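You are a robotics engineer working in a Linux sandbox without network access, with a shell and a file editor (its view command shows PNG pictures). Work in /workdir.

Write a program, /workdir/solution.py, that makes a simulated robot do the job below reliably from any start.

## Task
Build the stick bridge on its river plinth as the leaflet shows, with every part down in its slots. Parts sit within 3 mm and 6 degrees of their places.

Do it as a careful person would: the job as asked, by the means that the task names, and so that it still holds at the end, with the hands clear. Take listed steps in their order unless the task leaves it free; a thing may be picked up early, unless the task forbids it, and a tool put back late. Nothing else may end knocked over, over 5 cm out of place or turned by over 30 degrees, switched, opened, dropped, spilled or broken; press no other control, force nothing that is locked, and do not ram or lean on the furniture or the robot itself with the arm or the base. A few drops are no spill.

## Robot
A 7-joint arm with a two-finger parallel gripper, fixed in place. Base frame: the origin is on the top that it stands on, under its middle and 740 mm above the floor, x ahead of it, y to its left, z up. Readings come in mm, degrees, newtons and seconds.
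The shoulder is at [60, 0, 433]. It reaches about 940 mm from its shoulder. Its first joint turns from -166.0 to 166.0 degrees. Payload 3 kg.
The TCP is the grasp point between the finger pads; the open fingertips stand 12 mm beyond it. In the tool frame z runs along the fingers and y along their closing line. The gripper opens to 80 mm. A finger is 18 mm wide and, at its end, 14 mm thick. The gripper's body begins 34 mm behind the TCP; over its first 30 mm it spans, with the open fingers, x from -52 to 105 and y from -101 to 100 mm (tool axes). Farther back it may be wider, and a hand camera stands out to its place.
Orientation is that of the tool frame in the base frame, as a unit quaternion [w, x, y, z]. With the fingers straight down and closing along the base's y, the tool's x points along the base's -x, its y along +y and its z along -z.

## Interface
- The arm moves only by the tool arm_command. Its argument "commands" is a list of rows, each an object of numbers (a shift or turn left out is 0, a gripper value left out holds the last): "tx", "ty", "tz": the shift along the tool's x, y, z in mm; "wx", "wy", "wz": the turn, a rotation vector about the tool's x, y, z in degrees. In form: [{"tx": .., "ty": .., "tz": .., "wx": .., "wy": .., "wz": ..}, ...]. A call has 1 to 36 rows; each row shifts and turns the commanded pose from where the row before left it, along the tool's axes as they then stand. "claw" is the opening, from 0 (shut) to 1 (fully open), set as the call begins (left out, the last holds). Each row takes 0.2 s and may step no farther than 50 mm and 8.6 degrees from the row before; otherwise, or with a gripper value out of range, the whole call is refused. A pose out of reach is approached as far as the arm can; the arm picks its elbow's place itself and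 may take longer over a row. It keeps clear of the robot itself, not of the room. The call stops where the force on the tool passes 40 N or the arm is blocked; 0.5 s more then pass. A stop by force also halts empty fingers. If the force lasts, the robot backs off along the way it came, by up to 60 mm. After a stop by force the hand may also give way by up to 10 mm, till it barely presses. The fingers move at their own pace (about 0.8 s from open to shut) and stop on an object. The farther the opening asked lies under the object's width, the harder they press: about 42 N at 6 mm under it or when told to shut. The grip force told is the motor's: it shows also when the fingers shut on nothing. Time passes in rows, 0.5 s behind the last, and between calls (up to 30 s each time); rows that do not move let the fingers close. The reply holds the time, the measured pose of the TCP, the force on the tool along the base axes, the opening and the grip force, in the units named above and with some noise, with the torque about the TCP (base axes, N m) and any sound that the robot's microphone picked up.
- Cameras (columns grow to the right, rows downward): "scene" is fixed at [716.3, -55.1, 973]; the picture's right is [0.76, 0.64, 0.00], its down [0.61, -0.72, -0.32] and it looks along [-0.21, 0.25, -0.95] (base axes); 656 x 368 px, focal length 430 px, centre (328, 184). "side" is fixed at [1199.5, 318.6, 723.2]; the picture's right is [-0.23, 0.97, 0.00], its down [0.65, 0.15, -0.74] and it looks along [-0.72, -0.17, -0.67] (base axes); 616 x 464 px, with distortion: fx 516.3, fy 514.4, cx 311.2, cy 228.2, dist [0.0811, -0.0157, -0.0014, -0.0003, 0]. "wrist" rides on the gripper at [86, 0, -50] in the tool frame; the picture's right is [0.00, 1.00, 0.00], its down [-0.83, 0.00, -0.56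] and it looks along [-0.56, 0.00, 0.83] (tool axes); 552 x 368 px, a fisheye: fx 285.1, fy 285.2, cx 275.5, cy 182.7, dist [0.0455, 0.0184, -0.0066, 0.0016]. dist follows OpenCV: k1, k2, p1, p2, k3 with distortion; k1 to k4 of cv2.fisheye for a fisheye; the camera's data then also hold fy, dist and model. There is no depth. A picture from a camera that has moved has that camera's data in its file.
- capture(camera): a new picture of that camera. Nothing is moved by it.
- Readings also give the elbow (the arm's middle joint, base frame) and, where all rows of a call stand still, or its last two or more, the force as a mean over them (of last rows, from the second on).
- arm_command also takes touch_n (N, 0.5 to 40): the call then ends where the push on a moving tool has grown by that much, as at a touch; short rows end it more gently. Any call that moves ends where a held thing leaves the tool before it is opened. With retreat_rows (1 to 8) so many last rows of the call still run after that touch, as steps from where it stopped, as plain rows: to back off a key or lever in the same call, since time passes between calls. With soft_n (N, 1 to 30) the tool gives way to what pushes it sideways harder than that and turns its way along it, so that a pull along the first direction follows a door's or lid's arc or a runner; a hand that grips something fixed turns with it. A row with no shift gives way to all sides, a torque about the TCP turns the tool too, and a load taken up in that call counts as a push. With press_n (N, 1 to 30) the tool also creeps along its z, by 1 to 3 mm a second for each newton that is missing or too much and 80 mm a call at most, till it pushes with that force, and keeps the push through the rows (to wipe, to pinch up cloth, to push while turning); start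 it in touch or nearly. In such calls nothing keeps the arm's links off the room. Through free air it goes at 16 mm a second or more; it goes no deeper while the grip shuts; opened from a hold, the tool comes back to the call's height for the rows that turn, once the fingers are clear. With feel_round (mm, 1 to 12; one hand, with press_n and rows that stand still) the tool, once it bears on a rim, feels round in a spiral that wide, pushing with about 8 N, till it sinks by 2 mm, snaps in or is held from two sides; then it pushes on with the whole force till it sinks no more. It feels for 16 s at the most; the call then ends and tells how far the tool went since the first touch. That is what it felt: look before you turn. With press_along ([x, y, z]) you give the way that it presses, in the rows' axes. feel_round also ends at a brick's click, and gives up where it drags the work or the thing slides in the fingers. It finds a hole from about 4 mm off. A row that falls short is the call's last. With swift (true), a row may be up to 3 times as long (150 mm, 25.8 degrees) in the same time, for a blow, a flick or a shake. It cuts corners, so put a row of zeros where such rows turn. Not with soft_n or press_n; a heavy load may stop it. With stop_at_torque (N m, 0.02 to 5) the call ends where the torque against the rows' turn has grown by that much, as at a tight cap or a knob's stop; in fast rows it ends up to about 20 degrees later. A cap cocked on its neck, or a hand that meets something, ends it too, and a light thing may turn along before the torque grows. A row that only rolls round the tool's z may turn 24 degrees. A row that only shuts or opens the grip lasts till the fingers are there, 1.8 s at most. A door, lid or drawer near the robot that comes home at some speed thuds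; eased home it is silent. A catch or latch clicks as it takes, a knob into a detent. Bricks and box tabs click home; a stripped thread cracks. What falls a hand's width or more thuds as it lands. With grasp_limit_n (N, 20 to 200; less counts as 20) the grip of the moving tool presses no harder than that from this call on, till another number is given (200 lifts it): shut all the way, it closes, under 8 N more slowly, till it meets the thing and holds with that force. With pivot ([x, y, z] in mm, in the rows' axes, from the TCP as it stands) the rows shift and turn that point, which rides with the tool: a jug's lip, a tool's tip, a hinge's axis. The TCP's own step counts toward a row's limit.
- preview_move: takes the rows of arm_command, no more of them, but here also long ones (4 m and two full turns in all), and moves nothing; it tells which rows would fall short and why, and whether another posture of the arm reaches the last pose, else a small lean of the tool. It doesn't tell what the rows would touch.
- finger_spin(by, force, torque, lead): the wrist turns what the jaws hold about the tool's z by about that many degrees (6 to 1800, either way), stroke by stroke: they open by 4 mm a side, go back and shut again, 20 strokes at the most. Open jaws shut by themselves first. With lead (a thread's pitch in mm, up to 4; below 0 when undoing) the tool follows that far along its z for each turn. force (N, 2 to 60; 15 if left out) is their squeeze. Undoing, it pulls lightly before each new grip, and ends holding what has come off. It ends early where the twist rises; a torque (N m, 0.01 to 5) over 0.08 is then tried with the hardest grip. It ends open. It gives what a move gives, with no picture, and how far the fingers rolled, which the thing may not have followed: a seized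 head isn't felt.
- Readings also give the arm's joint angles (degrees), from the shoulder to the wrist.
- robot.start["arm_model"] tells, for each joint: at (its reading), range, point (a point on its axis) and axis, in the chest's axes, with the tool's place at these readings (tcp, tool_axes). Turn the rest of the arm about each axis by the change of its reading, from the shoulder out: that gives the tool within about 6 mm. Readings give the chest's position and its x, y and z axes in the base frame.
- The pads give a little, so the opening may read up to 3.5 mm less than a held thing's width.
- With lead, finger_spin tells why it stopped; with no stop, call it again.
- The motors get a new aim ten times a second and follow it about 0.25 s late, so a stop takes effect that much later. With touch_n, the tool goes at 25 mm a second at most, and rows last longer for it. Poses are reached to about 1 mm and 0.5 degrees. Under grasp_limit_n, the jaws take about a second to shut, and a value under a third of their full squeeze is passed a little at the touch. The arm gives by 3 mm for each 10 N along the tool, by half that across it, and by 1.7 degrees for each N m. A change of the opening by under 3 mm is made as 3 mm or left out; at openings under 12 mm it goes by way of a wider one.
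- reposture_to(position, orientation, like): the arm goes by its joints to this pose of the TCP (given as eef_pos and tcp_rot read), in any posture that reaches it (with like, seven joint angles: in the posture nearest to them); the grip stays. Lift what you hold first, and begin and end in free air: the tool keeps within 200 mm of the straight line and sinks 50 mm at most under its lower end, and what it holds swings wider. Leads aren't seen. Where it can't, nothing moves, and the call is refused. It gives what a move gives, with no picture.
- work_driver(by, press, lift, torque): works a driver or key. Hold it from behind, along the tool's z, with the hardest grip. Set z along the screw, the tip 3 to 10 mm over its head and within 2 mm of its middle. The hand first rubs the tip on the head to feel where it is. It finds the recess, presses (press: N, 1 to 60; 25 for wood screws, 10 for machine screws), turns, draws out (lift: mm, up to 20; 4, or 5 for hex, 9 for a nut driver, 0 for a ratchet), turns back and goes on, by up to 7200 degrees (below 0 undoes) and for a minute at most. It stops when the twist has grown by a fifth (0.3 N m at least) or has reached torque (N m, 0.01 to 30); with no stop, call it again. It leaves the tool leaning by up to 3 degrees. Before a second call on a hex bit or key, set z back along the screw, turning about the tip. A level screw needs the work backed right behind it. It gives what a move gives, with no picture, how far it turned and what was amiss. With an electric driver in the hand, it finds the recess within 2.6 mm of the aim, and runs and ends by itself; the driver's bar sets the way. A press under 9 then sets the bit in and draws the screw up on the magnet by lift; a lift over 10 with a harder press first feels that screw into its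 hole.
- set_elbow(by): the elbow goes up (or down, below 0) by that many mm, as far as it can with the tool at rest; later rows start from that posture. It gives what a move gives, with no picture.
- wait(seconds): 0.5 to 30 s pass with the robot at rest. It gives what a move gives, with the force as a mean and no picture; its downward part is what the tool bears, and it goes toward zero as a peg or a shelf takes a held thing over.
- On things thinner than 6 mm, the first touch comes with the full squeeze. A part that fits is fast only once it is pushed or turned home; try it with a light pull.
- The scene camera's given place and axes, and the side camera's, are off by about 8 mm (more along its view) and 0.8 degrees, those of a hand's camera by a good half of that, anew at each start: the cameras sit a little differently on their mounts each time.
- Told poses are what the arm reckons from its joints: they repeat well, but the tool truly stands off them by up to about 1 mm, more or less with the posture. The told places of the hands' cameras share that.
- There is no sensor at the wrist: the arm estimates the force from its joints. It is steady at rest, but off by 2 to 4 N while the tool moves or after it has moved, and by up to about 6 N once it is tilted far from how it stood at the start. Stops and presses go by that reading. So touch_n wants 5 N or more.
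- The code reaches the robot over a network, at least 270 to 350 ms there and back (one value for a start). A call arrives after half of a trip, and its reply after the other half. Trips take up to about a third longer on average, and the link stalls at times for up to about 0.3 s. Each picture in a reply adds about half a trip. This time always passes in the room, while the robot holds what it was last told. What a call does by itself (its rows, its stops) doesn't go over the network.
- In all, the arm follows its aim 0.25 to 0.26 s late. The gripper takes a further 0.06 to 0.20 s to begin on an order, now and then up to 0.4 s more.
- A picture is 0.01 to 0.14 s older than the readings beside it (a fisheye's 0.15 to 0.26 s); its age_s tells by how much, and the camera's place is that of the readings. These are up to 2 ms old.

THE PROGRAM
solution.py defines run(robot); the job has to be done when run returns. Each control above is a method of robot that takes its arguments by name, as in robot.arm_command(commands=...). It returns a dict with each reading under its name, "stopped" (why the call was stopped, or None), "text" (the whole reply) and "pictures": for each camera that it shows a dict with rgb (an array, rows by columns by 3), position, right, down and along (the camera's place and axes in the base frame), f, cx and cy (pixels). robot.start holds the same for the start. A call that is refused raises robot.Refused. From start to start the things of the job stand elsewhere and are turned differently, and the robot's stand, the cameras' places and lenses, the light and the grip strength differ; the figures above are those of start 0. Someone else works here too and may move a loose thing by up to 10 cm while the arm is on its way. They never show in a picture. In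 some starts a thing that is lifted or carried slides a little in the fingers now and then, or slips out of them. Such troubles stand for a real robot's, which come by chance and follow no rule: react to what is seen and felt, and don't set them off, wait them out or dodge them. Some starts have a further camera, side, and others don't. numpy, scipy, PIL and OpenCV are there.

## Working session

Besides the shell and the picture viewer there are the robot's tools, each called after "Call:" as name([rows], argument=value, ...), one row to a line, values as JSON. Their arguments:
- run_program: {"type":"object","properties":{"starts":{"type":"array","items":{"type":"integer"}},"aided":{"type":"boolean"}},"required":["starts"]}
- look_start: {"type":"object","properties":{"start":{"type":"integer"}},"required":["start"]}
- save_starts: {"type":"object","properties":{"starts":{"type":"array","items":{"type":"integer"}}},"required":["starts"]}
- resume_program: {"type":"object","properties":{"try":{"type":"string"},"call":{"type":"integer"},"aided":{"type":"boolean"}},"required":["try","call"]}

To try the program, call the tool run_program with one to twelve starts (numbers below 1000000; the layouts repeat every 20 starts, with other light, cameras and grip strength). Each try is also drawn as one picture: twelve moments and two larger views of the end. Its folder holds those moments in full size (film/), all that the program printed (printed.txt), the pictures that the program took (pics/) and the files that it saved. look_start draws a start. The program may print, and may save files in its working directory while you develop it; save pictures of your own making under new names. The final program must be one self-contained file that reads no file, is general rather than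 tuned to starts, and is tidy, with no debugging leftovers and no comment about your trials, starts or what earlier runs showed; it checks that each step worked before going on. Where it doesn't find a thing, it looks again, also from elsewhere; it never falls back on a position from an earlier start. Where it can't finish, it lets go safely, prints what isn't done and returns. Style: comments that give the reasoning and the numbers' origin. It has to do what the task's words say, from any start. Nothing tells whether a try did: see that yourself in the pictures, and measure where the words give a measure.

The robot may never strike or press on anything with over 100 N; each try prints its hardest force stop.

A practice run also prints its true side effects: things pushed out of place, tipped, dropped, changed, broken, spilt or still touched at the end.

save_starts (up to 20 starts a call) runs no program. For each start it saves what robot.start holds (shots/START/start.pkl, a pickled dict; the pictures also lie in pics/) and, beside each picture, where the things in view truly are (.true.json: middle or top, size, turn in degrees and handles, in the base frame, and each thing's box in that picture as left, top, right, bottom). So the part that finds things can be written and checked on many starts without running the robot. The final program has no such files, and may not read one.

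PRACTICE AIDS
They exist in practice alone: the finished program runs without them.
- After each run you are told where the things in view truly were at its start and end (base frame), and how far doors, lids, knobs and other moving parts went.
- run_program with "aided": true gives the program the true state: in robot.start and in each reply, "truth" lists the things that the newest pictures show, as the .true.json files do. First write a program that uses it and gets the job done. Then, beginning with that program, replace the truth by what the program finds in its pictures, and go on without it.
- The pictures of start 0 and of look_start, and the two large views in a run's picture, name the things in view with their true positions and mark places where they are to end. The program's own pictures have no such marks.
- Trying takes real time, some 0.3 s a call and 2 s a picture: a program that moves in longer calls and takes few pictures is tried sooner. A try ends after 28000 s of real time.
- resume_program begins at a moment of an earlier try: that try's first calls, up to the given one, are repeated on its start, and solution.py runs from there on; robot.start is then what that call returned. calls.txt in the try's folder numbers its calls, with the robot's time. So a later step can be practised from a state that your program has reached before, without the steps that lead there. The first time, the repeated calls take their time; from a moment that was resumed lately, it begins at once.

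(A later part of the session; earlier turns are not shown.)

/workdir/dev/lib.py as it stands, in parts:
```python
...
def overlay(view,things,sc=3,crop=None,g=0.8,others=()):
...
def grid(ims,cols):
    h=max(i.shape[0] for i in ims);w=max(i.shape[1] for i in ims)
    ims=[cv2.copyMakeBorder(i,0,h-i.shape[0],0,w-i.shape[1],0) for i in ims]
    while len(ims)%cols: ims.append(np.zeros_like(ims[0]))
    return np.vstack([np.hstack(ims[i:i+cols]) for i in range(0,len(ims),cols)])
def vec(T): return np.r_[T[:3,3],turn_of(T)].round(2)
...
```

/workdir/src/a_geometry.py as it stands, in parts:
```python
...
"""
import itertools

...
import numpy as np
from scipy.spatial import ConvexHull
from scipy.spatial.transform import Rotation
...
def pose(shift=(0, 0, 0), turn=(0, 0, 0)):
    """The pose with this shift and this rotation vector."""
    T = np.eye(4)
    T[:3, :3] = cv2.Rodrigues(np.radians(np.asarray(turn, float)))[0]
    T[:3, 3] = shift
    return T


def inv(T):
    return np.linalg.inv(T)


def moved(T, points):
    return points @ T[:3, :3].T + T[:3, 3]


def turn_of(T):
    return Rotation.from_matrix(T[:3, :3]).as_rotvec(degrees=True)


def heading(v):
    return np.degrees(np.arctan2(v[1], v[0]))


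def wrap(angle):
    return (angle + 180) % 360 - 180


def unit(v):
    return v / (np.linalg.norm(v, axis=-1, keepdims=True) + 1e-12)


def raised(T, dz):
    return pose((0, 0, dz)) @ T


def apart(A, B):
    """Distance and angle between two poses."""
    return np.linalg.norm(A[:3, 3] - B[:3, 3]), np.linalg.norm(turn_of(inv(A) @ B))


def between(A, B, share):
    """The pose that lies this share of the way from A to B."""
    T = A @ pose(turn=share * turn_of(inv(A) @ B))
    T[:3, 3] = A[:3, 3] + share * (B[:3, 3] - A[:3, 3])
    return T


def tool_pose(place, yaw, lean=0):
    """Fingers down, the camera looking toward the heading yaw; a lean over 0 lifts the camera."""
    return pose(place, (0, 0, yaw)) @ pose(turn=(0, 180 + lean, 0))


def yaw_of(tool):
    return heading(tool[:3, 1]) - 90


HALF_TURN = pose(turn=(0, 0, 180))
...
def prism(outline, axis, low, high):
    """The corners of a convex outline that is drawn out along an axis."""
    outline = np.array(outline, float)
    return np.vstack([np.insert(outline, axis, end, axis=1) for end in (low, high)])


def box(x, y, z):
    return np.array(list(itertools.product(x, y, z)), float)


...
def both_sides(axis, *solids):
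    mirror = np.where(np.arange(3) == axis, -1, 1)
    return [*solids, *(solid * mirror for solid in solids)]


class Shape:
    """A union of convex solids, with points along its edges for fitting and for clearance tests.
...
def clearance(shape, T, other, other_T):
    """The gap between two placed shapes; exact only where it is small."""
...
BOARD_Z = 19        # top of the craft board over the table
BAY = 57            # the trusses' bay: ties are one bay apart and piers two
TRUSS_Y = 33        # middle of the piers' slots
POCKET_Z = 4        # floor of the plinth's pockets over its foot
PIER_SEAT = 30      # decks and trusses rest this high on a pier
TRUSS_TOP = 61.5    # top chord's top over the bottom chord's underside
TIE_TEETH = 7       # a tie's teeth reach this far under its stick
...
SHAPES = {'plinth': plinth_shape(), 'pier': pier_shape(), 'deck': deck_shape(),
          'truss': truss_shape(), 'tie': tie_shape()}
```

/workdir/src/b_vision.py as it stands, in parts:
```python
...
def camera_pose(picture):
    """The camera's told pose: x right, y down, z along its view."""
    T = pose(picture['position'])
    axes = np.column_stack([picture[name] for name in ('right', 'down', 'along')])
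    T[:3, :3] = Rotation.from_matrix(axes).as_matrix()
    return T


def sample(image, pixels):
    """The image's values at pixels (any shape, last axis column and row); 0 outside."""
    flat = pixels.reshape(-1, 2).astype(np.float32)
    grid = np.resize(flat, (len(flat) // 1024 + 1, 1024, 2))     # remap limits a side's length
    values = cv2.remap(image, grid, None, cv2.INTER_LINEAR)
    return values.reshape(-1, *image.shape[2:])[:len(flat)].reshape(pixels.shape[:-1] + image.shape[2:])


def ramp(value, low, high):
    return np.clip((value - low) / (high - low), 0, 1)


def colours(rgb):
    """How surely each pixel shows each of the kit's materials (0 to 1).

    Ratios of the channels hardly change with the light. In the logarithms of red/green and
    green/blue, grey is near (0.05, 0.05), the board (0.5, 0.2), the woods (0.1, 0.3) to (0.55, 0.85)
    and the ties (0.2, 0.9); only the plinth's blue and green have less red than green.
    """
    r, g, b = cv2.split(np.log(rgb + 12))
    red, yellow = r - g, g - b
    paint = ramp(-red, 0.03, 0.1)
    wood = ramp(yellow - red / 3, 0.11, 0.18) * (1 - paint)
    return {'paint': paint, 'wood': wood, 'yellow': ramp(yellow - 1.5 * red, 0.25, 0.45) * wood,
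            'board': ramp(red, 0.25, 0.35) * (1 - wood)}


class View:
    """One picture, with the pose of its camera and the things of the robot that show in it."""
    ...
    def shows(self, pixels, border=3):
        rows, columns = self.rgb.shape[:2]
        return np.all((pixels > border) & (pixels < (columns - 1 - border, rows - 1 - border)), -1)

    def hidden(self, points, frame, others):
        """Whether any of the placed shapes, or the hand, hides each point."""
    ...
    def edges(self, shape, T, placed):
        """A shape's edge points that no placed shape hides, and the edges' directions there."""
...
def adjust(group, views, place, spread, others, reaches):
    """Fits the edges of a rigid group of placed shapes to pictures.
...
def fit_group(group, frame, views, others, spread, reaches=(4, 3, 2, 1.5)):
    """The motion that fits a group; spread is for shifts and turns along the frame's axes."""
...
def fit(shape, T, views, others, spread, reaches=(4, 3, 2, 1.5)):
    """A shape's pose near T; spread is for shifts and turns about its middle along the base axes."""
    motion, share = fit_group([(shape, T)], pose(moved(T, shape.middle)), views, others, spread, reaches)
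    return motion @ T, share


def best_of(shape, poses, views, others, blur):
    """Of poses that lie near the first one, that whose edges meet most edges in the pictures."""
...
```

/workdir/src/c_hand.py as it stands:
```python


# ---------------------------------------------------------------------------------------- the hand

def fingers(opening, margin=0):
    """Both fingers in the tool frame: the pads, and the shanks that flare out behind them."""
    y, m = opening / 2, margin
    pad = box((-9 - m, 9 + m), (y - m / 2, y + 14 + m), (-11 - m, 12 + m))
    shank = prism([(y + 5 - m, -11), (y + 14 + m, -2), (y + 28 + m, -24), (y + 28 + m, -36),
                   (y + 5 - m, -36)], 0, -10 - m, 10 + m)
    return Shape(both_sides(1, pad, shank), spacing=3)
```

View /workdir/pics/a.png

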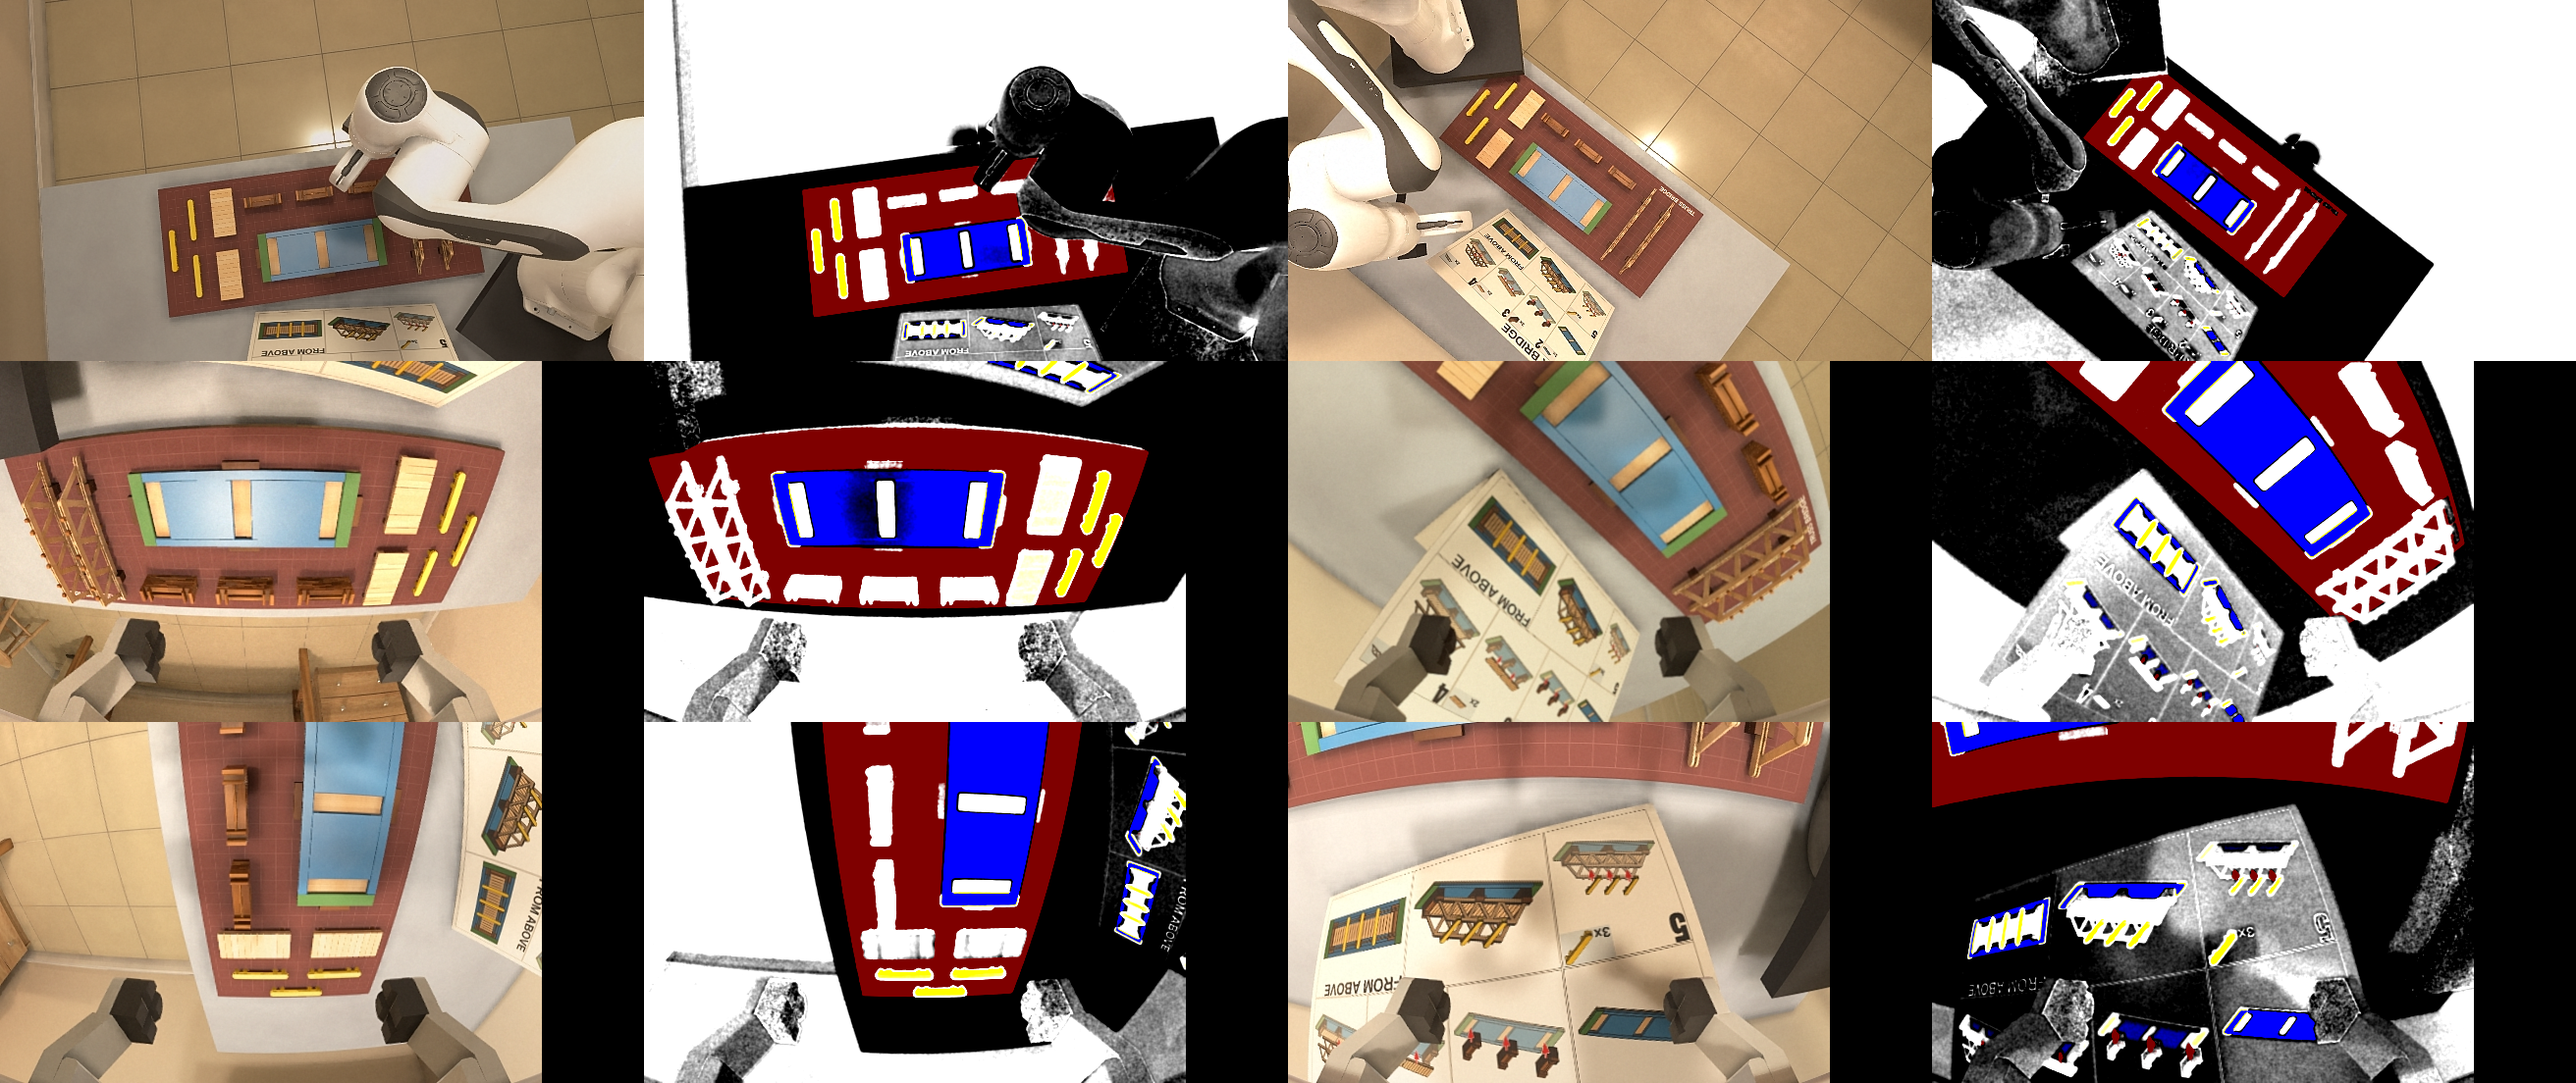

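```bash
cd /workdir && git init -q 2>/dev/null; rm -f src/c_hand.py; cat > src/c_search.py <<'E'


# ----------------------------------------------------------------------------------------- search

class Plan:
    """A level grid over the table, on which pictures are laid out as if seen from straight above."""

    def __init__(self, frame, half_x, half_y, cell):
        self.frame, self.cell = frame, cell
        self.x, self.y = np.meshgrid(np.arange(-half_x, half_x + 1, cell),
                                     np.arange(-half_y, half_y + 1, cell))

    def points(self, z):
        flat = np.stack([self.x, self.y, np.zeros(self.x.shape)], -1)
        return moved(self.frame, flat) * (1, 1, 0) + (0, 0, z)

    def layer(self, views, colour, z, placed=()):
        """The mean of a colour at height z over the pictures; only what is that high adds up."""
        points = self.points(z)
        total, count = np.zeros(self.x.shape, np.float32), np.zeros(self.x.shape, np.float32)
        for view in views:
            pixels = view.pixels(points)
            shown = view.shows(pixels)
            shown[shown] = ~view.hidden(points[shown], np.eye(4), placed)
            total += shown * sample(view.colours[colour], pixels)
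            count += shown
        return total / np.maximum(count, 1)

    def stencil(self, outlines, yaw, grow=0):
        """Convex outlines, turned by yaw about the stencil's middle and grown by so many mm."""
        half = int((max(np.linalg.norm(o[:, :2], axis=1).max() for o in outlines) + 15) / self.cell)
        fine = np.zeros((8 * half + 4,) * 2, np.uint8)       # four times as fine, for soft borders
        for outline in outlines:
            corners = moved(pose(turn=(0, 0, yaw)), outline)[:, :2] * 4 / self.cell + 4 * half + 1.5
            cv2.fillConvexPoly(fine, cv2.convexHull(corners.round().astype(np.int32)), 1)
        inside = cv2.distanceTransform(1 - fine, cv2.DIST_L2, 3) <= 4 * grow / self.cell
        return cv2.resize(inside.astype(np.float32), (2 * half + 1,) * 2, interpolation=cv2.INTER_AREA)

    def matches(self, layer, outlines, count, turns=180):
        """The level poses where the layer fills the outlines best and a rim round them least."""
        radius = max(np.linalg.norm(o[:, :2], axis=1).max() for o in outlines)
        yaws = np.arange(0, turns, min(8, np.degrees(2.5 * self.cell / radius)))
        best, best_yaw = np.full(layer.shape, -1.0), np.zeros(layer.shape)
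        for yaw in yaws:
            inside = self.stencil(outlines, yaw)
            rim = self.stencil(outlines, yaw, 13) - self.stencil(outlines, yaw, 4)
            score = cv2.filter2D(layer, -1, inside / inside.sum() - rim / rim.sum(),
                                 borderType=cv2.BORDER_REPLICATE)
            best_yaw[score > best] = yaw
            best = np.maximum(best, score)
        found = []
        for _ in range(count):
            peak = np.unravel_index(best.argmax(), best.shape)
            T = self.frame @ pose((self.x[peak], self.y[peak], 0), (0, 0, best_yaw[peak]))
            found.append((best[peak], raised(T, -T[2, 3])))
            best[np.hypot(self.x - self.x[peak], self.y - self.y[peak]) < 20] = -1
        return found


def shuffles(T, reach, step, turn, turn_step):
    """T, and the level shifts and turns of it within these bounds."""
    def either_way(most, by):
        return sorted(np.arange(-(most // by), most // by + 1) * by, key=abs)

    at = pose(T[:3, 3])
    turned = [at @ pose(turn=(0, 0, a)) @ inv(at) @ T for a in either_way(turn, turn_step)]
    shifts = np.zeros((len(either_way(reach, step)) ** 2, 1, 4, 4))
    shifts[:, 0, :2, 3] = list(itertools.product(either_way(reach, step), repeat=2))
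    return (shifts + turned).reshape(-1, 4, 4)


def locate(shape, T, views, others, reach, turn, spread):
    """Finds a shape that lies within reach mm and turn degrees of T: its pose and share of edges."""
    step = max(reach / 5, 1)
    T = best_of(shape, shuffles(T, reach, step, turn, np.degrees(step / shape.radius)), views, others, 1.5)
    return fit(shape, T, views, others, spread)


def pose_name(T):
    return f'({T[0, 3]:.0f}, {T[1, 3]:.0f}, {T[2, 3]:.0f})'
E
cat > src/d_arm.py <<'E'


# ---------------------------------------------------------------------------------------- the arm

SHOULDER = np.array([60, 0, 433])
FULL_OPENING = 80
PAD_HALF_WIDTH, PAD_TIP = 9, 12      # a finger is 18 mm wide and ends 12 mm beyond the TCP
MID_ROLL = 45       # the last joint is in mid range when the camera looks this far left of outward

# The gripper's body, the box on its back, the camera on its stalk and the wrist, in the tool frame.
HAND = Shape([box((-32, 32), (-102, 102), (-110, -34)), box((-52, 0), (-25, 25), (-110, -34)),
              box((0, 110), (-27, 27), (-110, -34)), box((-55, 55), (-55, 55), (-250, -110))], spacing=6)


@functools.cache
def fingers(opening, margin=0):
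    """Both fingers in the tool frame: the pads, and the shanks that flare out behind them."""
    y, m = opening / 2, margin
    x = PAD_HALF_WIDTH + m
    pad = box((-x, x), (y - m / 2, y + 14 + m), (-11 - m, PAD_TIP))
    shank = prism([(y + 5 - m, -11), (y + 14 + m, -2), (y + 29 + m, -24), (y + 29 + m, -36),
                   (y + 5 - m, -36)], 0, -x - 1, x + 1)
    return Shape(both_sides(1, pad, shank), spacing=3)


class Stuck(Exception):
    """A step that can't be done."""


def roll_of(tool):
    """About how far the last joint stands from the middle of its range at this pose."""
    return wrap(yaw_of(tool) - heading(tool[:3, 3] - SHOULDER) - MID_ROLL)


def steps(A, B, shift, turn):
    """Poses from A to B, so far apart at most; the hand turns the way its last joint has room for."""
    yaw = wrap(yaw_of(B) - yaw_of(A))
    if abs(yaw) > 30:
        swing = wrap(heading(B[:3, 3] - SHOULDER) - heading(A[:3, 3] - SHOULDER))
        yaw = roll_of(B) - roll_of(A) + swing

    def spun(T, by):
        return pose(T[:3, 3], (0, 0, by)) @ pose(-T[:3, 3]) @ T

    unspun = spun(B, -yaw)
    distance, tilt = apart(A, unspun)
    count = int(max(distance / shift, (abs(yaw) + tilt) / turn)) + 1
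    return [spun(between(A, unspun, k / count), yaw * k / count) for k in range(1, count + 1)]


def rows_along(start, path, shift, turn):
    rows = []
    for goal in path:
        for T in steps(start, goal, shift, turn):
            step, start = inv(start) @ T, T
            rows.append(dict(zip(('tx', 'ty', 'tz', 'wx', 'wy', 'wz'),
                                 map(float, [*step[:3, 3], *turn_of(step)]))))
    return rows


class Arm:
    """Moves the tool, and knows where it and its camera are."""

    def __init__(self, robot):
        self.robot = robot
        self.read(robot.start)
        self.told_mount = inv(self.tool) @ camera_pose(robot.start['pictures']['wrist'])
        self.mount = self.told_mount

    def read(self, reply):
        w, x, y, z = reply['tcp_rot']
        self.tool = pose(reply['eef_pos'])
        self.tool[:3, :3] = Rotation.from_quat([x, y, z, w]).as_matrix()
        self.opening, self.stopped = reply['grip_width'], reply.get('stopped')

    def reaches(self, path):
        """Whether the arm can follow these poses from where it is."""
        text = self.robot.preview_move(commands=rows_along(self.tool, path, 400, 60))['text']
        return 'fall short' not in text

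    def move(self, goal, shift=40, opening=None, **options):
        """Goes straight to a pose, shift mm a row; tells whether nothing stopped it."""
        rows = rows_along(self.tool, [goal], shift, 8.4)
        if opening is not None:
            options['claw'] = min(opening / FULL_OPENING, 1)
        for first in range(0, len(rows), 36):
            self.read(self.robot.arm_command(commands=rows[first:first + 36], **options))
            if self.stopped:
                break
        return not self.stopped

    def settle(self, goal, tolerance=0.3):
        """Goes to a pose closely: friction in the joints leaves a single move up to 1.3 mm off."""
        for _ in range(5):
            miss, tilt = apart(self.tool, goal)
            if miss < tolerance and tilt < tolerance or not self.move(goal, 15):
                break

    def set_opening(self, opening):
        self.read(self.robot.arm_command(commands=[{}], claw=opening / FULL_OPENING))

    def look(self):
        """A picture from the hand. Its axes tell the tool's turn more finely than the readings do."""
        picture = self.robot.capture(camera='wrist')['pictures']['wrist']
        self.tool[:3, :3] = (camera_pose(picture) @ inv(self.told_mount))[:3, :3]
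        tool = self.tool.copy()
        return View(picture, tool @ self.mount, tool, [(fingers(round(self.opening), 1), tool)])
E
sed -i 's/^import itertools/import functools\nimport itertools/' src/a_geometry.py
python3 - <<'E'
s=open('/workdir/src/b_vision.py').read()
s=s.replace('''    wood = ramp(yellow - red / 3, 0.11, 0.18) * (1 - paint)
''','''    bleached = ramp(rgb[..., 1], 238, 248) * ramp(yellow, 0.03, 0.06)     # a deck in full light
    wood = np.maximum(ramp(yellow - red / 3, 0.11, 0.18), bleached) * (1 - paint)
''')
open('/workdir/src/b_vision.py','w').write(s)
E
cat > dev/t6.py <<'E'
from lib import *
PL=[box((-145,145),(-55,55),(0,))]
for n in range(20):
    if n in(5,17): continue
    s=pickle.load(open(f'shots/{n}/start.pkl','rb'))
    tr=json.load(open(f'shots/{n}/pics/000_scene.true.json'))['things']
    t0=time.time()
    for cams in (['scene'],):
        views=[View(s['pictures'][c],camera_pose(s['pictures'][c])) for c in cams]
        plan=Plan(pose((400,0,0)),700,900,5)
        L=plan.layer(views,'paint',30)
        m=plan.matches(L,PL,1)
        print(n,[(round(float(q),2),vec(T)[[0,1,5]]) for q,T in m],round(time.time()-t0,2))
E
python3 dev/t6.py
```

```text
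0 [(0.72, array([480.  , 265.  ,  46.18]))] 0.31
1 [(0.72, array([485.  , 280.  ,  46.18]))] 0.32
2 [(0.73, array([480.  , 240.  ,  46.18]))] 0.31
3 [(0.75, array([475.  , 260.  ,  46.18]))] 0.3
4 [(0.65, array([480.  , 265.  ,  41.56]))] 0.31
6 [(0.74, array([ 515., -110.,    0.]))] 0.3
7 [(0.65, array([445.  , 265.  ,  46.18]))] 0.29
8 [(0.74, array([470.  , 255.  ,  46.18]))] 0.28
9 [(0.72, array([260.  , 425.  ,  92.36]))] 0.29
10 [(0.72, array([460.  , 265.  ,  46.18]))] 0.26
11 [(0.72, array([300.  , 430.  ,  92.36]))] 0.26
12 [(0.74, array([320.  , 410.  ,  92.36]))] 0.25
13 [(0.71, array([480.  , 270.  ,  46.18]))] 0.25
14 [(0.72, array([ 520., -115.,    0.]))] 0.23
15 [(0.73, array([520., 160.,   0.]))] 0.25
16 [(0.72, array([255.  , 425.  ,  87.75]))] 0.22
18 [(0.73, array([ 520., -115.,    0.]))] 0.26
19 [(0.73, array([475.  , 235.  ,  46.18]))] 0.24
```

```bash
cd /workdir && cat > src/e_scene.py <<'E'


# -------------------------------------------------------------------------- what is on the table

class Part:
    """A part of the kit where it was last seen, and the slot that it sits in, if any."""

    def __init__(self, kind, T):
        self.kind, self.shape, self.T, self.slot = kind, SHAPES[kind], T, None

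    def __str__(self):
        return f'{self.kind} at {pose_name(self.T)}'


class Slot:
    """A part's place in the plinth's frame, how deep it goes in, and where other slots bear it."""

    def __init__(self, kind, place, yaw, depth, bearers=()):
        self.kind, self.T, self.depth, self.bearers = kind, pose(place, (0, 0, yaw)), depth, bearers
        self.part = None

    def __str__(self):
        return f'{self.kind} at {pose_name(self.T)} of the plinth'


def bridge_slots():
    """The leaflet's steps, in its order."""
    seat = POCKET_Z + PIER_SEAT
    piers = [Slot('pier', (x, 0, POCKET_Z), 90, 7) for x in (-2 * BAY, 0, 2 * BAY)]
    decks = [Slot('deck', (x, 0, seat), 0, 10, pair) for x, pair in ((-BAY, piers[:2]), (BAY, piers[1:]))]
    trusses = [Slot('truss', (0, y, seat), 0, 10, piers) for y in (TRUSS_Y, -TRUSS_Y)]
    ties = [Slot('tie', (x, 0, seat + TRUSS_TOP - TIE_TEETH), 90, 7, trusses) for x in (0, -BAY, BAY)]
    return piers + decks + trusses + ties


def like(T, other):
    """Of a part's two equal poses, the one that is turned like the other pose."""
    return T if T[:3, 0] @ other[:3, 0] > 0 else T @ HALF_TURN


def misfit(shape, T, goal):
    """How far the corners of a placed shape lie from those at its goal, along the base axes."""
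    return moved(like(T, goal), shape.corners) - moved(goal, shape.corners)


# What shows of each part from above: its colour, a level in it, and its half sizes at that level.
LOOKS = {'tie': ('yellow', 12, 48, 6), 'deck': ('wood', 8, 55, 25), 'pier': ('wood', 30, 42, 11),
         'truss': ('wood', TRUSS_TOP - 3, 90, 4)}
RACK_Z = BOARD_Z + 8       # decks and trusses come on racks, so that the fingers get round them
RACK_TOP = BOARD_Z + 17
LYING = (3, 3, 1.5, 0.7, 0.7, 3)      # how far a fit may shift and turn a part that lies level
SURE = 0.6                 # a right fit finds 0.75 to 1 of its edges


class Scene:
    """Finds the plinth and the parts, and keeps track of them."""

    def __init__(self, robot, arm):
        self.robot, self.arm = robot, arm
        self.plinth = None
        self.parts, self.slots = [], bridge_slots()

    def placed(self, but=None):
        """All known things as placed shapes."""
        return [(SHAPES['plinth'], self.plinth), *((p.shape, p.T) for p in self.parts if p is not but)]

    def built(self):
        """The plinth and what sits in it."""
        return [(SHAPES['plinth'], self.plinth), *((p.shape, p.T) for p in self.parts if p.slot)]

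    def fixed_view(self, camera='scene'):
        picture = self.robot.capture(camera=camera)['pictures'][camera]
        return View(picture, camera_pose(picture))

    # The plinth, and the camera's mount.

    def spot_plinth(self, view, plan):
        """The pose of the largest patch of paint, if it is about the plinth's size."""
        layer = plan.layer([view], 'paint', BOARD_Z + 11)
        score, T = plan.matches(layer, [SHAPES['plinth'].corners], 1)[0]
        return raised(T, BOARD_Z) if score > 0.35 else None     # a plinth in full view scores 0.7

    def find_plinth(self):
        """Finds the plinth in a room camera or from one of several places, and goes over it."""
        arm, table = self.arm, Plan(pose((400, 0, 0)), 700, 900, 5)
        high = max(arm.tool[2, 3], 330)       # over the leaflet, which stands 265 mm tall
        arm.move(raised(arm.tool, high - arm.tool[2, 3]), opening=FULL_OPENING)
        views = [View(p, camera_pose(p)) for p in self.robot.start['pictures'].values()]
        for bearing in (0, 50, -50, None):
            for T in (self.spot_plinth(view, table) for view in views):
                if T is not None:
                    arm.move(tool_pose((*T[:2, 3], 330), heading(T[:3, 3] - SHOULDER) + 105, 15))
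                    view = arm.look()
                    T = self.spot_plinth(view, Plan(T, 300, 300, 3))
                    if T is not None:
                        self.plinth, share = locate(SHAPES['plinth'], T, [view], [], 8, 3,
                                                    (8, 8, 8, 1, 1, 3))
                        if share > 0.4:
                            return
            if bearing is not None:
                place = moved(pose(SHOULDER * (1, 1, 0), (0, 0, bearing)), np.array([400, 0, 400]))
                arm.move(tool_pose(place, bearing, 15))
                views = [arm.look(), self.fixed_view()]
        raise Stuck('the plinth was not found')

    def calibrate(self):
        """Measures the camera's mount and the plinth's pose, from four sides; gives the views.

        An error of the mount turns with the hand while the plinth stays, so the two come apart.
        """
        arm, shape, views = self.arm, SHAPES['plinth'], []
        outward = heading(self.plinth[:3, 3] - SHOULDER)
        for roll, lean, z in ((105, 0, 170), (185, 20, 170), (15, 20, 150), (-75, -10, 170)):
            arm.move(tool_pose((*self.plinth[:2, 3], z), outward + roll, lean))
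            views.append(arm.look())
        sights = [locate(shape, self.plinth, [view], [], 16, 1.5, (5, 5, 8, 1, 1, 2))[0] for view in views]

        def plinth(x):
            return self.plinth @ pose(x[6:9], x[9:])

        def seen_in(view, x):
            """Where the plinth shows to a camera that is taken to sit on its told mount."""
            return view.camera @ inv(view.camera @ pose(x[:3], x[3:6])) @ plinth(x)

        # The plinth lies level on the board; the arm's own reckoning is good to 1 mm.
        self.plinth = pose((*self.plinth[:2, 3], BOARD_Z), (0, 0, heading(self.plinth[:3, 0])))
        spread = np.array([6, 6, 6, 0.7, 0.7, 0.7, 10, 10, 0.3, 0.1, 0.1, 2])
        rough = least_squares(lambda x: np.concatenate(
            [misfit(shape, T, seen_in(view, x))[:8].ravel() for view, T in zip(views, sights)]
            + [x / spread]), np.zeros(12), loss='soft_l1').x
        x, share = adjust([(shape, np.eye(4))], views, lambda x, view: seen_in(view, rough + x),
                          spread, [], (3, 2, 1.5, 1.5))
        if share < SURE:
            raise Stuck("the pictures of the plinth don't agree")
        x += rough
        self.plinth, arm.mount = plinth(x), arm.mount @ pose(x[:3], x[3:6])
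        for view in views:
            view.camera = view.tool @ arm.mount
        debug('calibrated', x, share, pose_name(self.plinth), heading(self.plinth[:3, 0]))
        return views

    def register(self, view):
        """Corrects a view by what is built; gives the arm's error there, which changes with posture."""
        frame = pose(view.tool[:3, 3])
        error, share = fit_group(self.built(), frame, [view], [], (0.7, 0.7, 0.7, 0.1, 0.1, 0.1), (3, 2, 1.5))
        debug('  registered', vec(inv(frame) @ error @ frame), share)
        if share < 0.5:
            return np.eye(4)
        view.camera = inv(error) @ view.camera
        view.blockers = [(shape, inv(error) @ T) for shape, T in view.blockers]
        return error

    # The parts.

    def search(self, kind, views):
        """Adds the parts of this kind that the pictures show and that aren't known yet."""
        colour, level, length, width = LOOKS[kind]
        shape, plan = SHAPES[kind], Plan(self.plinth, 480, 300, 2)
        missing = sum(s.kind == kind for s in self.slots) - sum(p.kind == kind for p in self.parts)
        rest = RACK_Z if kind in ('deck', 'truss') else BOARD_Z
        layer = plan.layer(views, colour, rest + level, self.placed())
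        for score, T in plan.matches(layer, [box((-length, length), (-width, width), (0,))], missing + 3):
            if missing and score > 0.2:
                T, share = locate(shape, raised(T, rest), views, self.placed(), 5, 5, LYING)
                debug('  candidate', kind, score, vec(inv(self.plinth) @ T), share)
                if share > SURE and all(clearance(shape, T, *other) > -2 for other in self.placed()):
                    self.parts.append(Part(kind, T))
                    missing -= 1

    def goal(self, slot):
        """A slot's pose, shifted and turned along with the parts that bear it."""
        planned = self.plinth @ slot.T
        if not slot.bearers:
            return planned
        contacts, shifts = [], []
        for bearer in slot.bearers:
            # The two cross at right angles, and meet at the height of the bearer's seat.
            at = bearer.T[:3, 3] + bearer.T[:3, 0] * (bearer.T[:3, 0] @ (slot.T - bearer.T)[:3, 3])
            at = moved(self.plinth, np.array([*at[:2], slot.T[2, 3] + 5]))
            drawn = self.plinth @ bearer.T
            contacts.append(moved(inv(planned), at)[0])
            shifts.append((moved(like(bearer.part.T, drawn) @ inv(drawn), at) - at) @ planned[:3, :3])
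        shift = np.mean(shifts, axis=0)
        slope = np.polyfit(contacts, np.array(shifts)[:, 1], 1)[0]
        return planned @ pose((*shift[:2], 0), (0, 0, np.degrees(slope)))
E
cat > src/f_job.py <<'E'


# ---------------------------------------------------------------------------------------- the job

# For each part: its width between the pads, how low the fingertips go on it, and the grips along it.
GRIPS = {'pier': (22, 11, (0, 12, 24)), 'deck': (50, -6.5, (0, 12, 24)),
         'truss': (6, TRUSS_TOP - 16, (BAY / 2,)), 'tie': (12, 1.5, (0, 8, 16))}
IN_HAND = (3, 1, 3, 0.7, 4, 0.7)      # the pads fix a part but for sliding and swinging between them


class Grip:
    """A way to take a part: the tool's pose on it, and how far the closing fingers will turn it."""

    def __init__(self, part, flip, along, lean, twist):
        self.width, tip, _ = GRIPS[part.kind]
        self.flip, self.along, self.lean, self.twist = flip, along, lean, twist
        tip = max(tip, BOARD_Z + 1.5 - part.T[2, 3])
        a = np.radians(lean)
        height = tip + PAD_TIP * np.cos(a) + PAD_HALF_WIDTH * abs(np.sin(a))
        self.on_part = pose(turn=(0, 0, flip)) @ tool_pose((along, 0, height), 0, lean)
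        pivot = pose(self.on_part[:3, 3])
        self.approach = pivot @ pose(turn=(0, 0, twist)) @ inv(pivot) @ self.on_part
        a = np.radians(abs(twist))
        self.opening = round(self.width / np.cos(a) + 2 * PAD_HALF_WIDTH * np.tan(a) + 16)
        self.cost = abs(lean) + 2 * abs(twist) + abs(along) / 2


class Builder:
    """Takes the parts to their slots."""

    def __init__(self, robot):
        self.arm = Arm(robot)
        self.scene = Scene(robot, self.arm)
        self.load, self.held = None, None      # the part in the fingers, and its pose in the tool frame

    # Getting about.

    def hand_gap(self, tool, opening, part):
        """The least gap between the hand and the things; the fingers may touch the given part."""
        gaps = [clearance(HAND, tool, *thing) for thing in self.scene.placed(part)]
        gaps += [clearance(fingers(opening), tool, *thing) for thing in self.scene.placed(part)]
        return min(*gaps, moved(tool, HAND.corners)[:, 2].min() - BOARD_Z)

    def route(self, start, goal, carried=()):
        """Up, across and down, as low as hand and load clear everything by a finger's width."""
        points = np.vstack([HAND.skin, fingers(FULL_OPENING).skin[::2], fingers(0).corners,
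                            *(moved(T, shape.skin[::4]) for shape, T in carried)])
        path = [start, *steps(start, goal, 15, 6)]
        swept = np.vstack([moved(T, points) - (0, 0, T[2, 3]) for T in path])
        height = max(start[2, 3], goal[2, 3], RACK_TOP + 6 - swept[:, 2].min())
        for shape, T in self.scene.placed(self.load):
            level = pose((*T[:2, 3], 0), (0, 0, heading(T[:3, 0])))
            corners, flat = moved(inv(level) @ T, shape.corners), moved(inv(level), swept)
            over = np.all((flat > corners.min(0) - 10)[:, :2] & (flat < corners.max(0) + 10)[:, :2], axis=1)
            if over.any():
                height = max(height, corners[:, 2].max() + 6 - flat[over, 2].min())
        return [raised(start, height - start[2, 3]), raised(goal, height - goal[2, 3]), goal]

    def travel(self, goal, opening=None):
        carried = [(self.load.shape, self.held)] if self.load else []
        for T in self.route(self.arm.tool, goal, carried):
            if max(apart(self.arm.tool, T)) > 2 and not self.arm.move(T, opening=opening):
                raise Stuck(f'the arm was stopped: {self.arm.stopped}')

    def survey(self, views):
        """Looks down on both ends of the board, and finds the parts."""
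        scene, arm = self.scene, self.arm
        for end in (1, -1):
            spots = [moved(scene.plinth, np.array([end * x, 0, 200])) for x in (230, 170, 110)]
            poses = [tool_pose(spot, heading(spot - SHOULDER) + roll, 20)
                     for spot in spots for roll in (0, 90, -80)]
            T = next((T for T in poses if arm.reaches([T])), None)
            if T is not None:
                arm.move(T)
                views.append(arm.look())
        for kind in LOOKS:
            scene.search(kind, views)
        debug('parts', *scene.parts)

    # Taking.

    def grips(self, part):
        """The ways to take a part, the plainest first."""
        twists = (0, 15, -15, 30, -30, 45, -45) if part.kind == 'tie' else (0,)
        alongs = GRIPS[part.kind][2]
        alongs = alongs if part.kind == 'truss' else {*alongs, *(-a for a in alongs)}
        grips = [Grip(part, *choice) for choice in itertools.product(
            (0, 180), alongs, (0, 10, -10, 20, -20, 30, -30, 40, -40), twists)]
        return sorted(grips, key=lambda g: g.cost + abs(roll_of(part.T @ g.approach)) / 20)

    def in_reach(self, tool):
        """A quick test before the arm is asked: the wrist's middle is within 719 mm of the shoulder."""
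        back = tool[:3, 3] - 207 * tool[:3, 2] - SHOULDER
        aside = 88 * unit(back - (back @ tool[:3, 2]) * tool[:3, 2])
        return np.linalg.norm(back - aside) < 715 and abs(roll_of(tool)) < 160

    def plan(self, part, slot):
        """A grip and the tool's pose at the slot, both clear and in reach; None if there is none."""
        goal = self.scene.goal(slot)
        for grip in self.grips(part):
            take = part.T @ grip.approach
            if not self.in_reach(take) or self.hand_gap(take, grip.opening, part) < 3 \
                    or clearance(HAND, take, part.shape, part.T) < 3:
                continue
            puts = [T @ grip.on_part for T in (goal, goal @ HALF_TURN)]
            for put in sorted(puts, key=lambda T: abs(roll_of(T) - roll_of(take)) + abs(roll_of(T))):
                if self.in_reach(put) and self.hand_gap(put, grip.width + 10, part) > 3 \
                        and self.arm.reaches([raised(take, 100), take, raised(take, 100),
                                              raised(put, 60), put]):
                    return grip, put
        return None

    def take(self, part, grip):
        """Looks at the part closely, grips it and lifts it a little."""
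        arm, scene = self.arm, self.scene
        self.travel(raised(part.T @ grip.approach, 45), grip.opening)
        view = arm.look()
        T, share = locate(part.shape, part.T, [view], scene.placed(part), 3, 2, LYING)
        debug('  close look', vec(inv(part.T) @ T), share)
        if share < SURE:
            raise Stuck(f'the {part} is gone')
        part.T = T
        take = part.T @ grip.approach
        arm.move(raised(take, 14), 25)
        arm.move(take, touch_n=8)
        arm.settle(take, 0.5)
        arm.set_opening(0)
        debug('  gripped', arm.opening)
        if abs(arm.opening - grip.width + 1.5) > 3:
            raise Stuck('missed')
        self.load = part
        self.held = inv(grip.on_part) if grip.twist else inv(arm.tool) @ part.T

    # Setting in.

    def see_load(self):
        """Measures the part in the fingers against what is built; gives the arm's error."""
        view, part, scene = self.arm.look(), self.load, self.scene
        view.blockers.append((part.shape, view.tool @ self.held))
        error = scene.register(view)
        view.blockers.pop()
        tool, others = inv(error) @ view.tool, scene.placed(part)
        slides = [tool @ pose((x, 0, z), (0, a, 0)) @ self.held for x, z, a in itertools.product(
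            *(sorted(np.arange(-n, n + 1) * by, key=abs) for n, by in ((4, 1.5), (4, 1.5), (6, 1.5))))]
        T = best_of(part.shape, slides, [view], others, 1.0)
        motion, share = fit_group([(part.shape, T)], tool, [view], others, IN_HAND, (3, 2, 1.5, 1.5))
        part.T = motion @ T
        debug('  in hand', vec(inv(tool) @ part.T @ inv(self.held)), 'search', vec(inv(tool) @ T @ inv(self.held)), share)
        keep(view, scene.placed())
        self.held = inv(tool) @ part.T
        return error

    def set_in(self, slot, put):
        arm, scene, part = self.arm, self.scene, self.load
        goal = like(scene.goal(slot), put @ self.held)
        self.travel(raised(goal @ inv(self.held), slot.depth + 5))
        for attempt in range(3):
            for _ in range(3):
                put = self.see_load() @ goal @ inv(self.held)
                miss, tilt = apart(arm.tool, raised(put, slot.depth + 5))
                if miss < 3 and tilt < 1.5:
                    break
                arm.move(raised(put, slot.depth + 5))
            arm.settle(raised(put, slot.depth + 1.5))
            arm.move(raised(put, -2), touch_n=7)
            debug('  pushed to', vec(inv(put) @ arm.tool))
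            self.see_load()
            off = misfit(part.shape, part.T, goal)
            debug('  seat', off.min(0), off.max(0))
            if off[:, 2].max() < 2:
                break
            arm.move(raised(put, slot.depth + 5), 10)
        else:
            raise Stuck(f"the {slot} doesn't go in")
        arm.set_opening(GRIPS[part.kind][0] + 12)
        self.load, part.slot, slot.part = None, slot, part
        arm.move(raised(arm.tool, 45), 20)
        view = arm.look()
        part.slot = None
        view.blockers.append((part.shape, part.T))
        scene.register(view)
        view.blockers.pop()
        part.slot = slot
        part.T, share = fit(part.shape, goal, [view], scene.placed(part), (1, 1, 1, 1, 1, 1))
        debug('  placed', slot, vec(inv(goal) @ part.T), share)
        keep(view, scene.placed())

    def build(self):
        scene = self.scene
        scene.find_plinth()
        self.survey(scene.calibrate())
        for slot in scene.slots:
            loose = [p for p in scene.parts if p.kind == slot.kind and not p.slot]
            plans = [(part, self.plan(part, slot)) for part in loose]
            plans = [(part, *plan) for part, plan in plans if plan]
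            if not plans:
                raise Stuck(f'no part for the {slot}')
            part, grip, put = min(plans, key=lambda p: p[1].cost + apart(p[0].T, p[2])[0] / 100)
            debug('TAKE', part, 'for', slot, grip.flip, grip.along, grip.lean, grip.twist)
            self.take(part, grip)
            self.set_in(slot, put)


def run(robot):
    builder = Builder(robot)
    try:
        builder.build()
    except Stuck as why:
        print('Not done:', why)
    builder.arm.move(raised(builder.arm.tool, 100))
E
sed -i 's/^from scipy.spatial import ConvexHull/from scipy.optimize import least_squares\nfrom scipy.spatial import ConvexHull/' src/a_geometry.py
cat > dev/tail.py <<'E'


# ---- development aids
import pickle, time, traceback
np.set_printoptions(suppress=True, linewidth=200, precision=2)
LOG, KEPT = [], []
def vec(T): return np.r_[T[:3, 3], turn_of(T)].round(2)
def debug(*a):
    print(f'[{len(LOG)}]', *(f'{x:.2f}' if isinstance(x, (float, np.floating)) else x for x in a))
def keep(view, things):
    names = {id(s): k for k, s in SHAPES.items()}
    KEPT.append((len(LOG), view.camera.copy(), [(names[id(s)], T.copy()) for s, T in things]))
class Recorder:
    def __init__(self, robot):
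        self.robot, self.start, self.Refused = robot, robot.start, robot.Refused
    def __getattr__(self, name):
        def call(**kw):
            r = getattr(self.robot, name)(**kw)
            LOG.append((name, kw, r))
            if name not in ('capture', 'preview_move') and (r.get('stopped') or 'sound' in r.get('text', '')):
                debug('     !', name, r.get('stopped'), r.get('sound', ''))
            return r
        return call
plain_run = run
def run(robot):
    t0 = time.process_time()
    try:
        plain_run(Recorder(robot))
    except Exception:
        print(traceback.format_exc())
    ts = [r['t'] for n, k, r in LOG if 't' in r]
    print('calls', len(LOG), 'pictures', sum(n == 'capture' for n, k, r in LOG), 'previews', sum(n == 'preview_move' for n, k, r in LOG), 't', ts[-1:], 'cpu', round(time.process_time() - t0))
    pickle.dump((robot.start, LOG, KEPT), open('log.pkl', 'wb'))
E
cat > mk.sh <<'E'
#!/bin/bash
cd /workdir; cat src/*.py dev/tail.py $1 > solution.py; python3 -c "import ast;ast.parse(open('solution.py').read())" && wc -l solution.py
E
chmod +x mk.sh; ./mk.sh; python3 -c "
exec(open('solution.py').read())"
```

```text
1051 solution.py
```

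Call:
run_program(starts=[18])

```text
start 18: the program ran to its end; ended at 63 s after 40 calls; force stops 0; side effects: none; picture: runs/006_start18/film.png
truly, at the start (base frame, mm): bridge pier middle [400.0, -241.0, 39.0], turned 90.0 degrees; bridge pier middle [520.0, -241.0, 39.0], turned 90.0 degrees; bridge pier middle [640.0, -241.0, 39.0], turned 90.0 degrees; road deck middle [738.0, -228.0, 31.0], turned 90.0 degrees; road deck middle [738.0, -84.0, 31.0], turned 90.0 degrees; side truss middle [305.0, -151.0, 57.0], turned 90.0 degrees; side truss middle [240.0, -151.0, 57.0], turned 90.0 degrees; cross tie middle [812.0, -221.0, 26.0], turned 0.0 degrees; cross tie middle [812.0, -91.0, 26.0], turned 0.0 degrees; cross tie middle [862.0, -156.0, 26.0], turned 0.0 degrees; stick bridge leaflet middle [506.0, 165.0, 133.0], turned 15.0 degrees; river plinth middle [520.0, -111.0, 25.0], turned 0.0 degrees; red craft board middle [520.0, -156.0, 18.0], turned 0.0 degrees
truly, at the end (base frame, mm): bridge pier middle [399.0, -241.0, 39.0], turned 90.0 degrees; bridge pier middle [485.0, -246.0, 39.0], turned 101.0 degrees; bridge pier middle [406.0, -111.0, 43.0], turned -180.0 degrees; road deck middle [738.0, -228.0, 31.0], turned 90.0 degrees; road deck middle [738.0, -84.0, 31.0], turned 90.0 degrees; side truss middle [305.0, -151.0, 57.0], turned 90.0 degrees; side truss middle [240.0, -151.0, 57.0], turned 90.0 degrees; cross tie middle [812.0, -221.0, 26.0], turned 0.0 degrees; cross tie middle [812.0, -91.0, 26.0], turned 0.0 degrees; cross tie middle [862.0, -156.0, 26.0], turned 0.0 degrees; river plinth middle [520.0, -111.0, 25.0], turned 0.0 degrees; red craft board middle [520.0, -156.0, 18.0], turned 0.0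 degrees; stick bridge leaflet middle [506.0, 165.0, 133.0], turned 15.0 degrees
0.11 -0.07  0.06  0.21] 0.91 (520, -111, 19) 0.12
[17]   candidate tie 0.96 [341.93 -46.02  -0.88  -0.06  -0.31  89.9 ] 0.84
[17]   candidate tie 0.91 [291.41  19.13   0.59  -0.25  -0.3   89.92] 0.83
[17]   candidate tie 0.84 [ 291.17 -109.47    0.57   -0.05   -0.3    90.03] 0.82
[17]   candidate deck 0.87 [217.74  26.44   8.32  -0.2    0.06  89.81] 0.91
[17]   candidate deck 0.80 [ 217.7  -117.32    8.07    0.28   -0.53   90.17] 0.89
[17]   candidate pier 0.88 [332.76 -41.89   0.16   0.03  -0.12  95.86] 0.29
[17]   candidate pier 0.75 [286.3   17.52  -1.73  -0.3    0.14  89.8 ] 0.22
[17]   candidate pier 0.63 [333.38 -24.6    0.18   0.13  -0.13  83.42] 0.18
[17]   candidate pier 0.61 [331.55 -58.66  -0.49  -0.08   0.03  91.36] 0.21
[17]   candidate pier 0.60 [ 120.09 -130.48   -0.33   -0.26   -0.17    0.31] 0.85
[17]   candidate pier 0.58 [-470.03 -204.22   -1.13    0.55   -0.03  179.31] 0.19
[17]   candidate truss 0.81 [-280.11  -20.6     7.56    0.18   -0.05   90.03] 0.55
[17]   candidate truss 0.77 [-280.25  -39.67    7.56    0.28    0.08   90.01] 0.74
[17]   candidate truss 0.70 [-279.99    1.95    7.86    0.11   -0.16   90.02] 0.45
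[17]   candidate truss 0.67 [-280.01  -50.71    7.58    0.14   -0.13   90.03] 0.66
[17]   candidate truss 0.66 [271.1  -36.94   9.25  -0.44  -0.53  95.02] 0.16
[17] parts tie at (862, -156, 18) tie at (811, -91, 19) tie at (811, -220, 20) deck at (738, -84, 27) deck at (738, -228, 27) pier at (640, -241, 19) truss at (240, -151, 27)
[18] TAKE pier at (640, -241, 19) for pier at (-114, 0, 4) of the plinth 0 0 0 0
[21]   close look [ 0.21 -0.02 -0.41  0.22  0.06 -0.44] 0.98
[25]   gripped 21.50
[29]   registered [ 0.02  0.25 -0.24  0.06 -0.02  0.02] 0.94
[29]   in hand [ 0.13 -0.12 -0.48 -0.12 -0.01 -0.07] search [ 0.   0.  -1.5 -0.  -1.5  0. ] 0.99
[35]      ! arm_command stopped in row 1: the force on the tool changed by as much as was asked; the commanded pose now lies on the row's line, as far along as the tool got 
[35]   pushed to [-0.6   0.09 -0.01 -0.07 -0.13 -0.19]
[36]   registered [ 0.03  0.59 -0.13  0.04  0.    0.02] 0.98
[36]   in hand [-0.07 -0.04 -0.29 -0.02 -0.33  0.04] search [-0. -0. -0. -0. -0.  0.] 0.97
[36]   seat [-0.18  0.16 -0.19] [0.06 0.55 0.57]
[39]   registered [-0.41  0.24 -0.19  0.03 -0.01  0.05] 0.78
[39]   placed pier at (-114, 0, 4) of the plinth [ 0.25  0.11 -0.09 -0.02  0.05  0.19] 0.95
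Not done: no part for the pier at (0, 0, 4) of the plinth
calls 40 pictures 11 previews 3 t [62.4] cpu 6
```

```bash
cd /workdir && cat >> dev/lib.py <<'E'
def debug(*a): print(*(f'{x:.2f}' if isinstance(x, (float, np.floating)) else x for x in a))
def keep(*a): pass
class End(Exception): pass
class Replay:
    """Gives the recorded replies in order."""
    class Refused(Exception): pass
    def __init__(s,run,upto=10**9):
        s.start,s.log,s.kept=pickle.load(open(glob.glob(f'/workdir/runs/{run:03d}_*/log.pkl')[0],'rb')); s.i=0; s.upto=upto
    def __getattr__(s,name):
        def call(**kw):
            if s.i>=min(len(s.log),s.upto): raise End()
            n,k,r=s.log[s.i]; s.i+=1
            if n!=name: raise End(f'call {s.i}: {name} but log has {n}')
            return r
        return call
def kept(run,ids=None,sc=2):
    R=Replay(run); ims=[]
    for i,C,th in R.kept:
        if ids is None or i in ids:
            p=list(R.log[i-1][2]['pictures'].values())[0]
            im=overlay(View(p,C),[(SHAPES[k],T) for k,T in th],sc); cv2.putText(im,str(i),(5,25),0,0.9,(0,0,255),2); ims.append(im)
    return ims
def pics(run,ids,sc=1):
    R=Replay(run); ims=[]
    for i in ids:
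        im=cv2.resize(list(R.log[i-1][2]['pictures'].values())[0]['rgb'][...,::-1],None,fx=sc,fy=sc,interpolation=cv2.INTER_CUBIC); cv2.putText(im,str(i),(5,25),0,0.9,(0,0,255),2); ims.append(im)
    return ims
E
cat > dev/t7.py <<'E'
from lib import *
R=Replay(6); b=Builder(R); sc=b.scene
sc.find_plinth(); views=sc.calibrate()
sc.search=lambda *a:None
b.survey(views)
plan=Plan(sc.plinth,480,300,2)
ims=[v.picture['rgb'][...,::-1] for v in views]
for z in (49,85):
    L=plan.layer(views,'wood',z,sc.placed()); ims.append(np.dstack([(L[::-1]*255).astype(np.uint8)]*3))
ims+=pics(6,[29,36,39,21])
cv2.imwrite('pics/a.png',grid(ims,3))
E
python3 dev/t7.py; head -8 runs/006*/printed.txt
```

```text
calibrated [ 0.3971162   5.07143283  5.0498543   0.12552103  0.34070329 -0.07335688 -2.67738193  5.52261996  0.10881362 -0.07408375  0.05632292  0.21474398] 0.91 (520, -111, 19) 0.12
parts
[11] calibrated [ 0.4   5.07  5.05  0.13  0.34 -0.07 -2.68  5.52  0.11 -0.07  0.06  0.21] 0.91 (520, -111, 19) 0.12
[17]   candidate tie 0.96 [341.93 -46.02  -0.88  -0.06  -0.31  89.9 ] 0.84
[17]   candidate tie 0.91 [291.41  19.13   0.59  -0.25  -0.3   89.92] 0.83
[17]   candidate tie 0.84 [ 291.17 -109.47    0.57   -0.05   -0.3    90.03] 0.82
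[17]   candidate deck 0.87 [217.74  26.44   8.32  -0.2    0.06  89.81] 0.91
[17]   candidate deck 0.80 [ 217.7  -117.32    8.07    0.28   -0.53   90.17] 0.89
[17]   candidate pier 0.88 [332.76 -41.89   0.16   0.03  -0.12  95.86] 0.29
[17]   candidate pier 0.75 [286.3   17.52  -1.73  -0.3    0.14  89.8 ] 0.22
```

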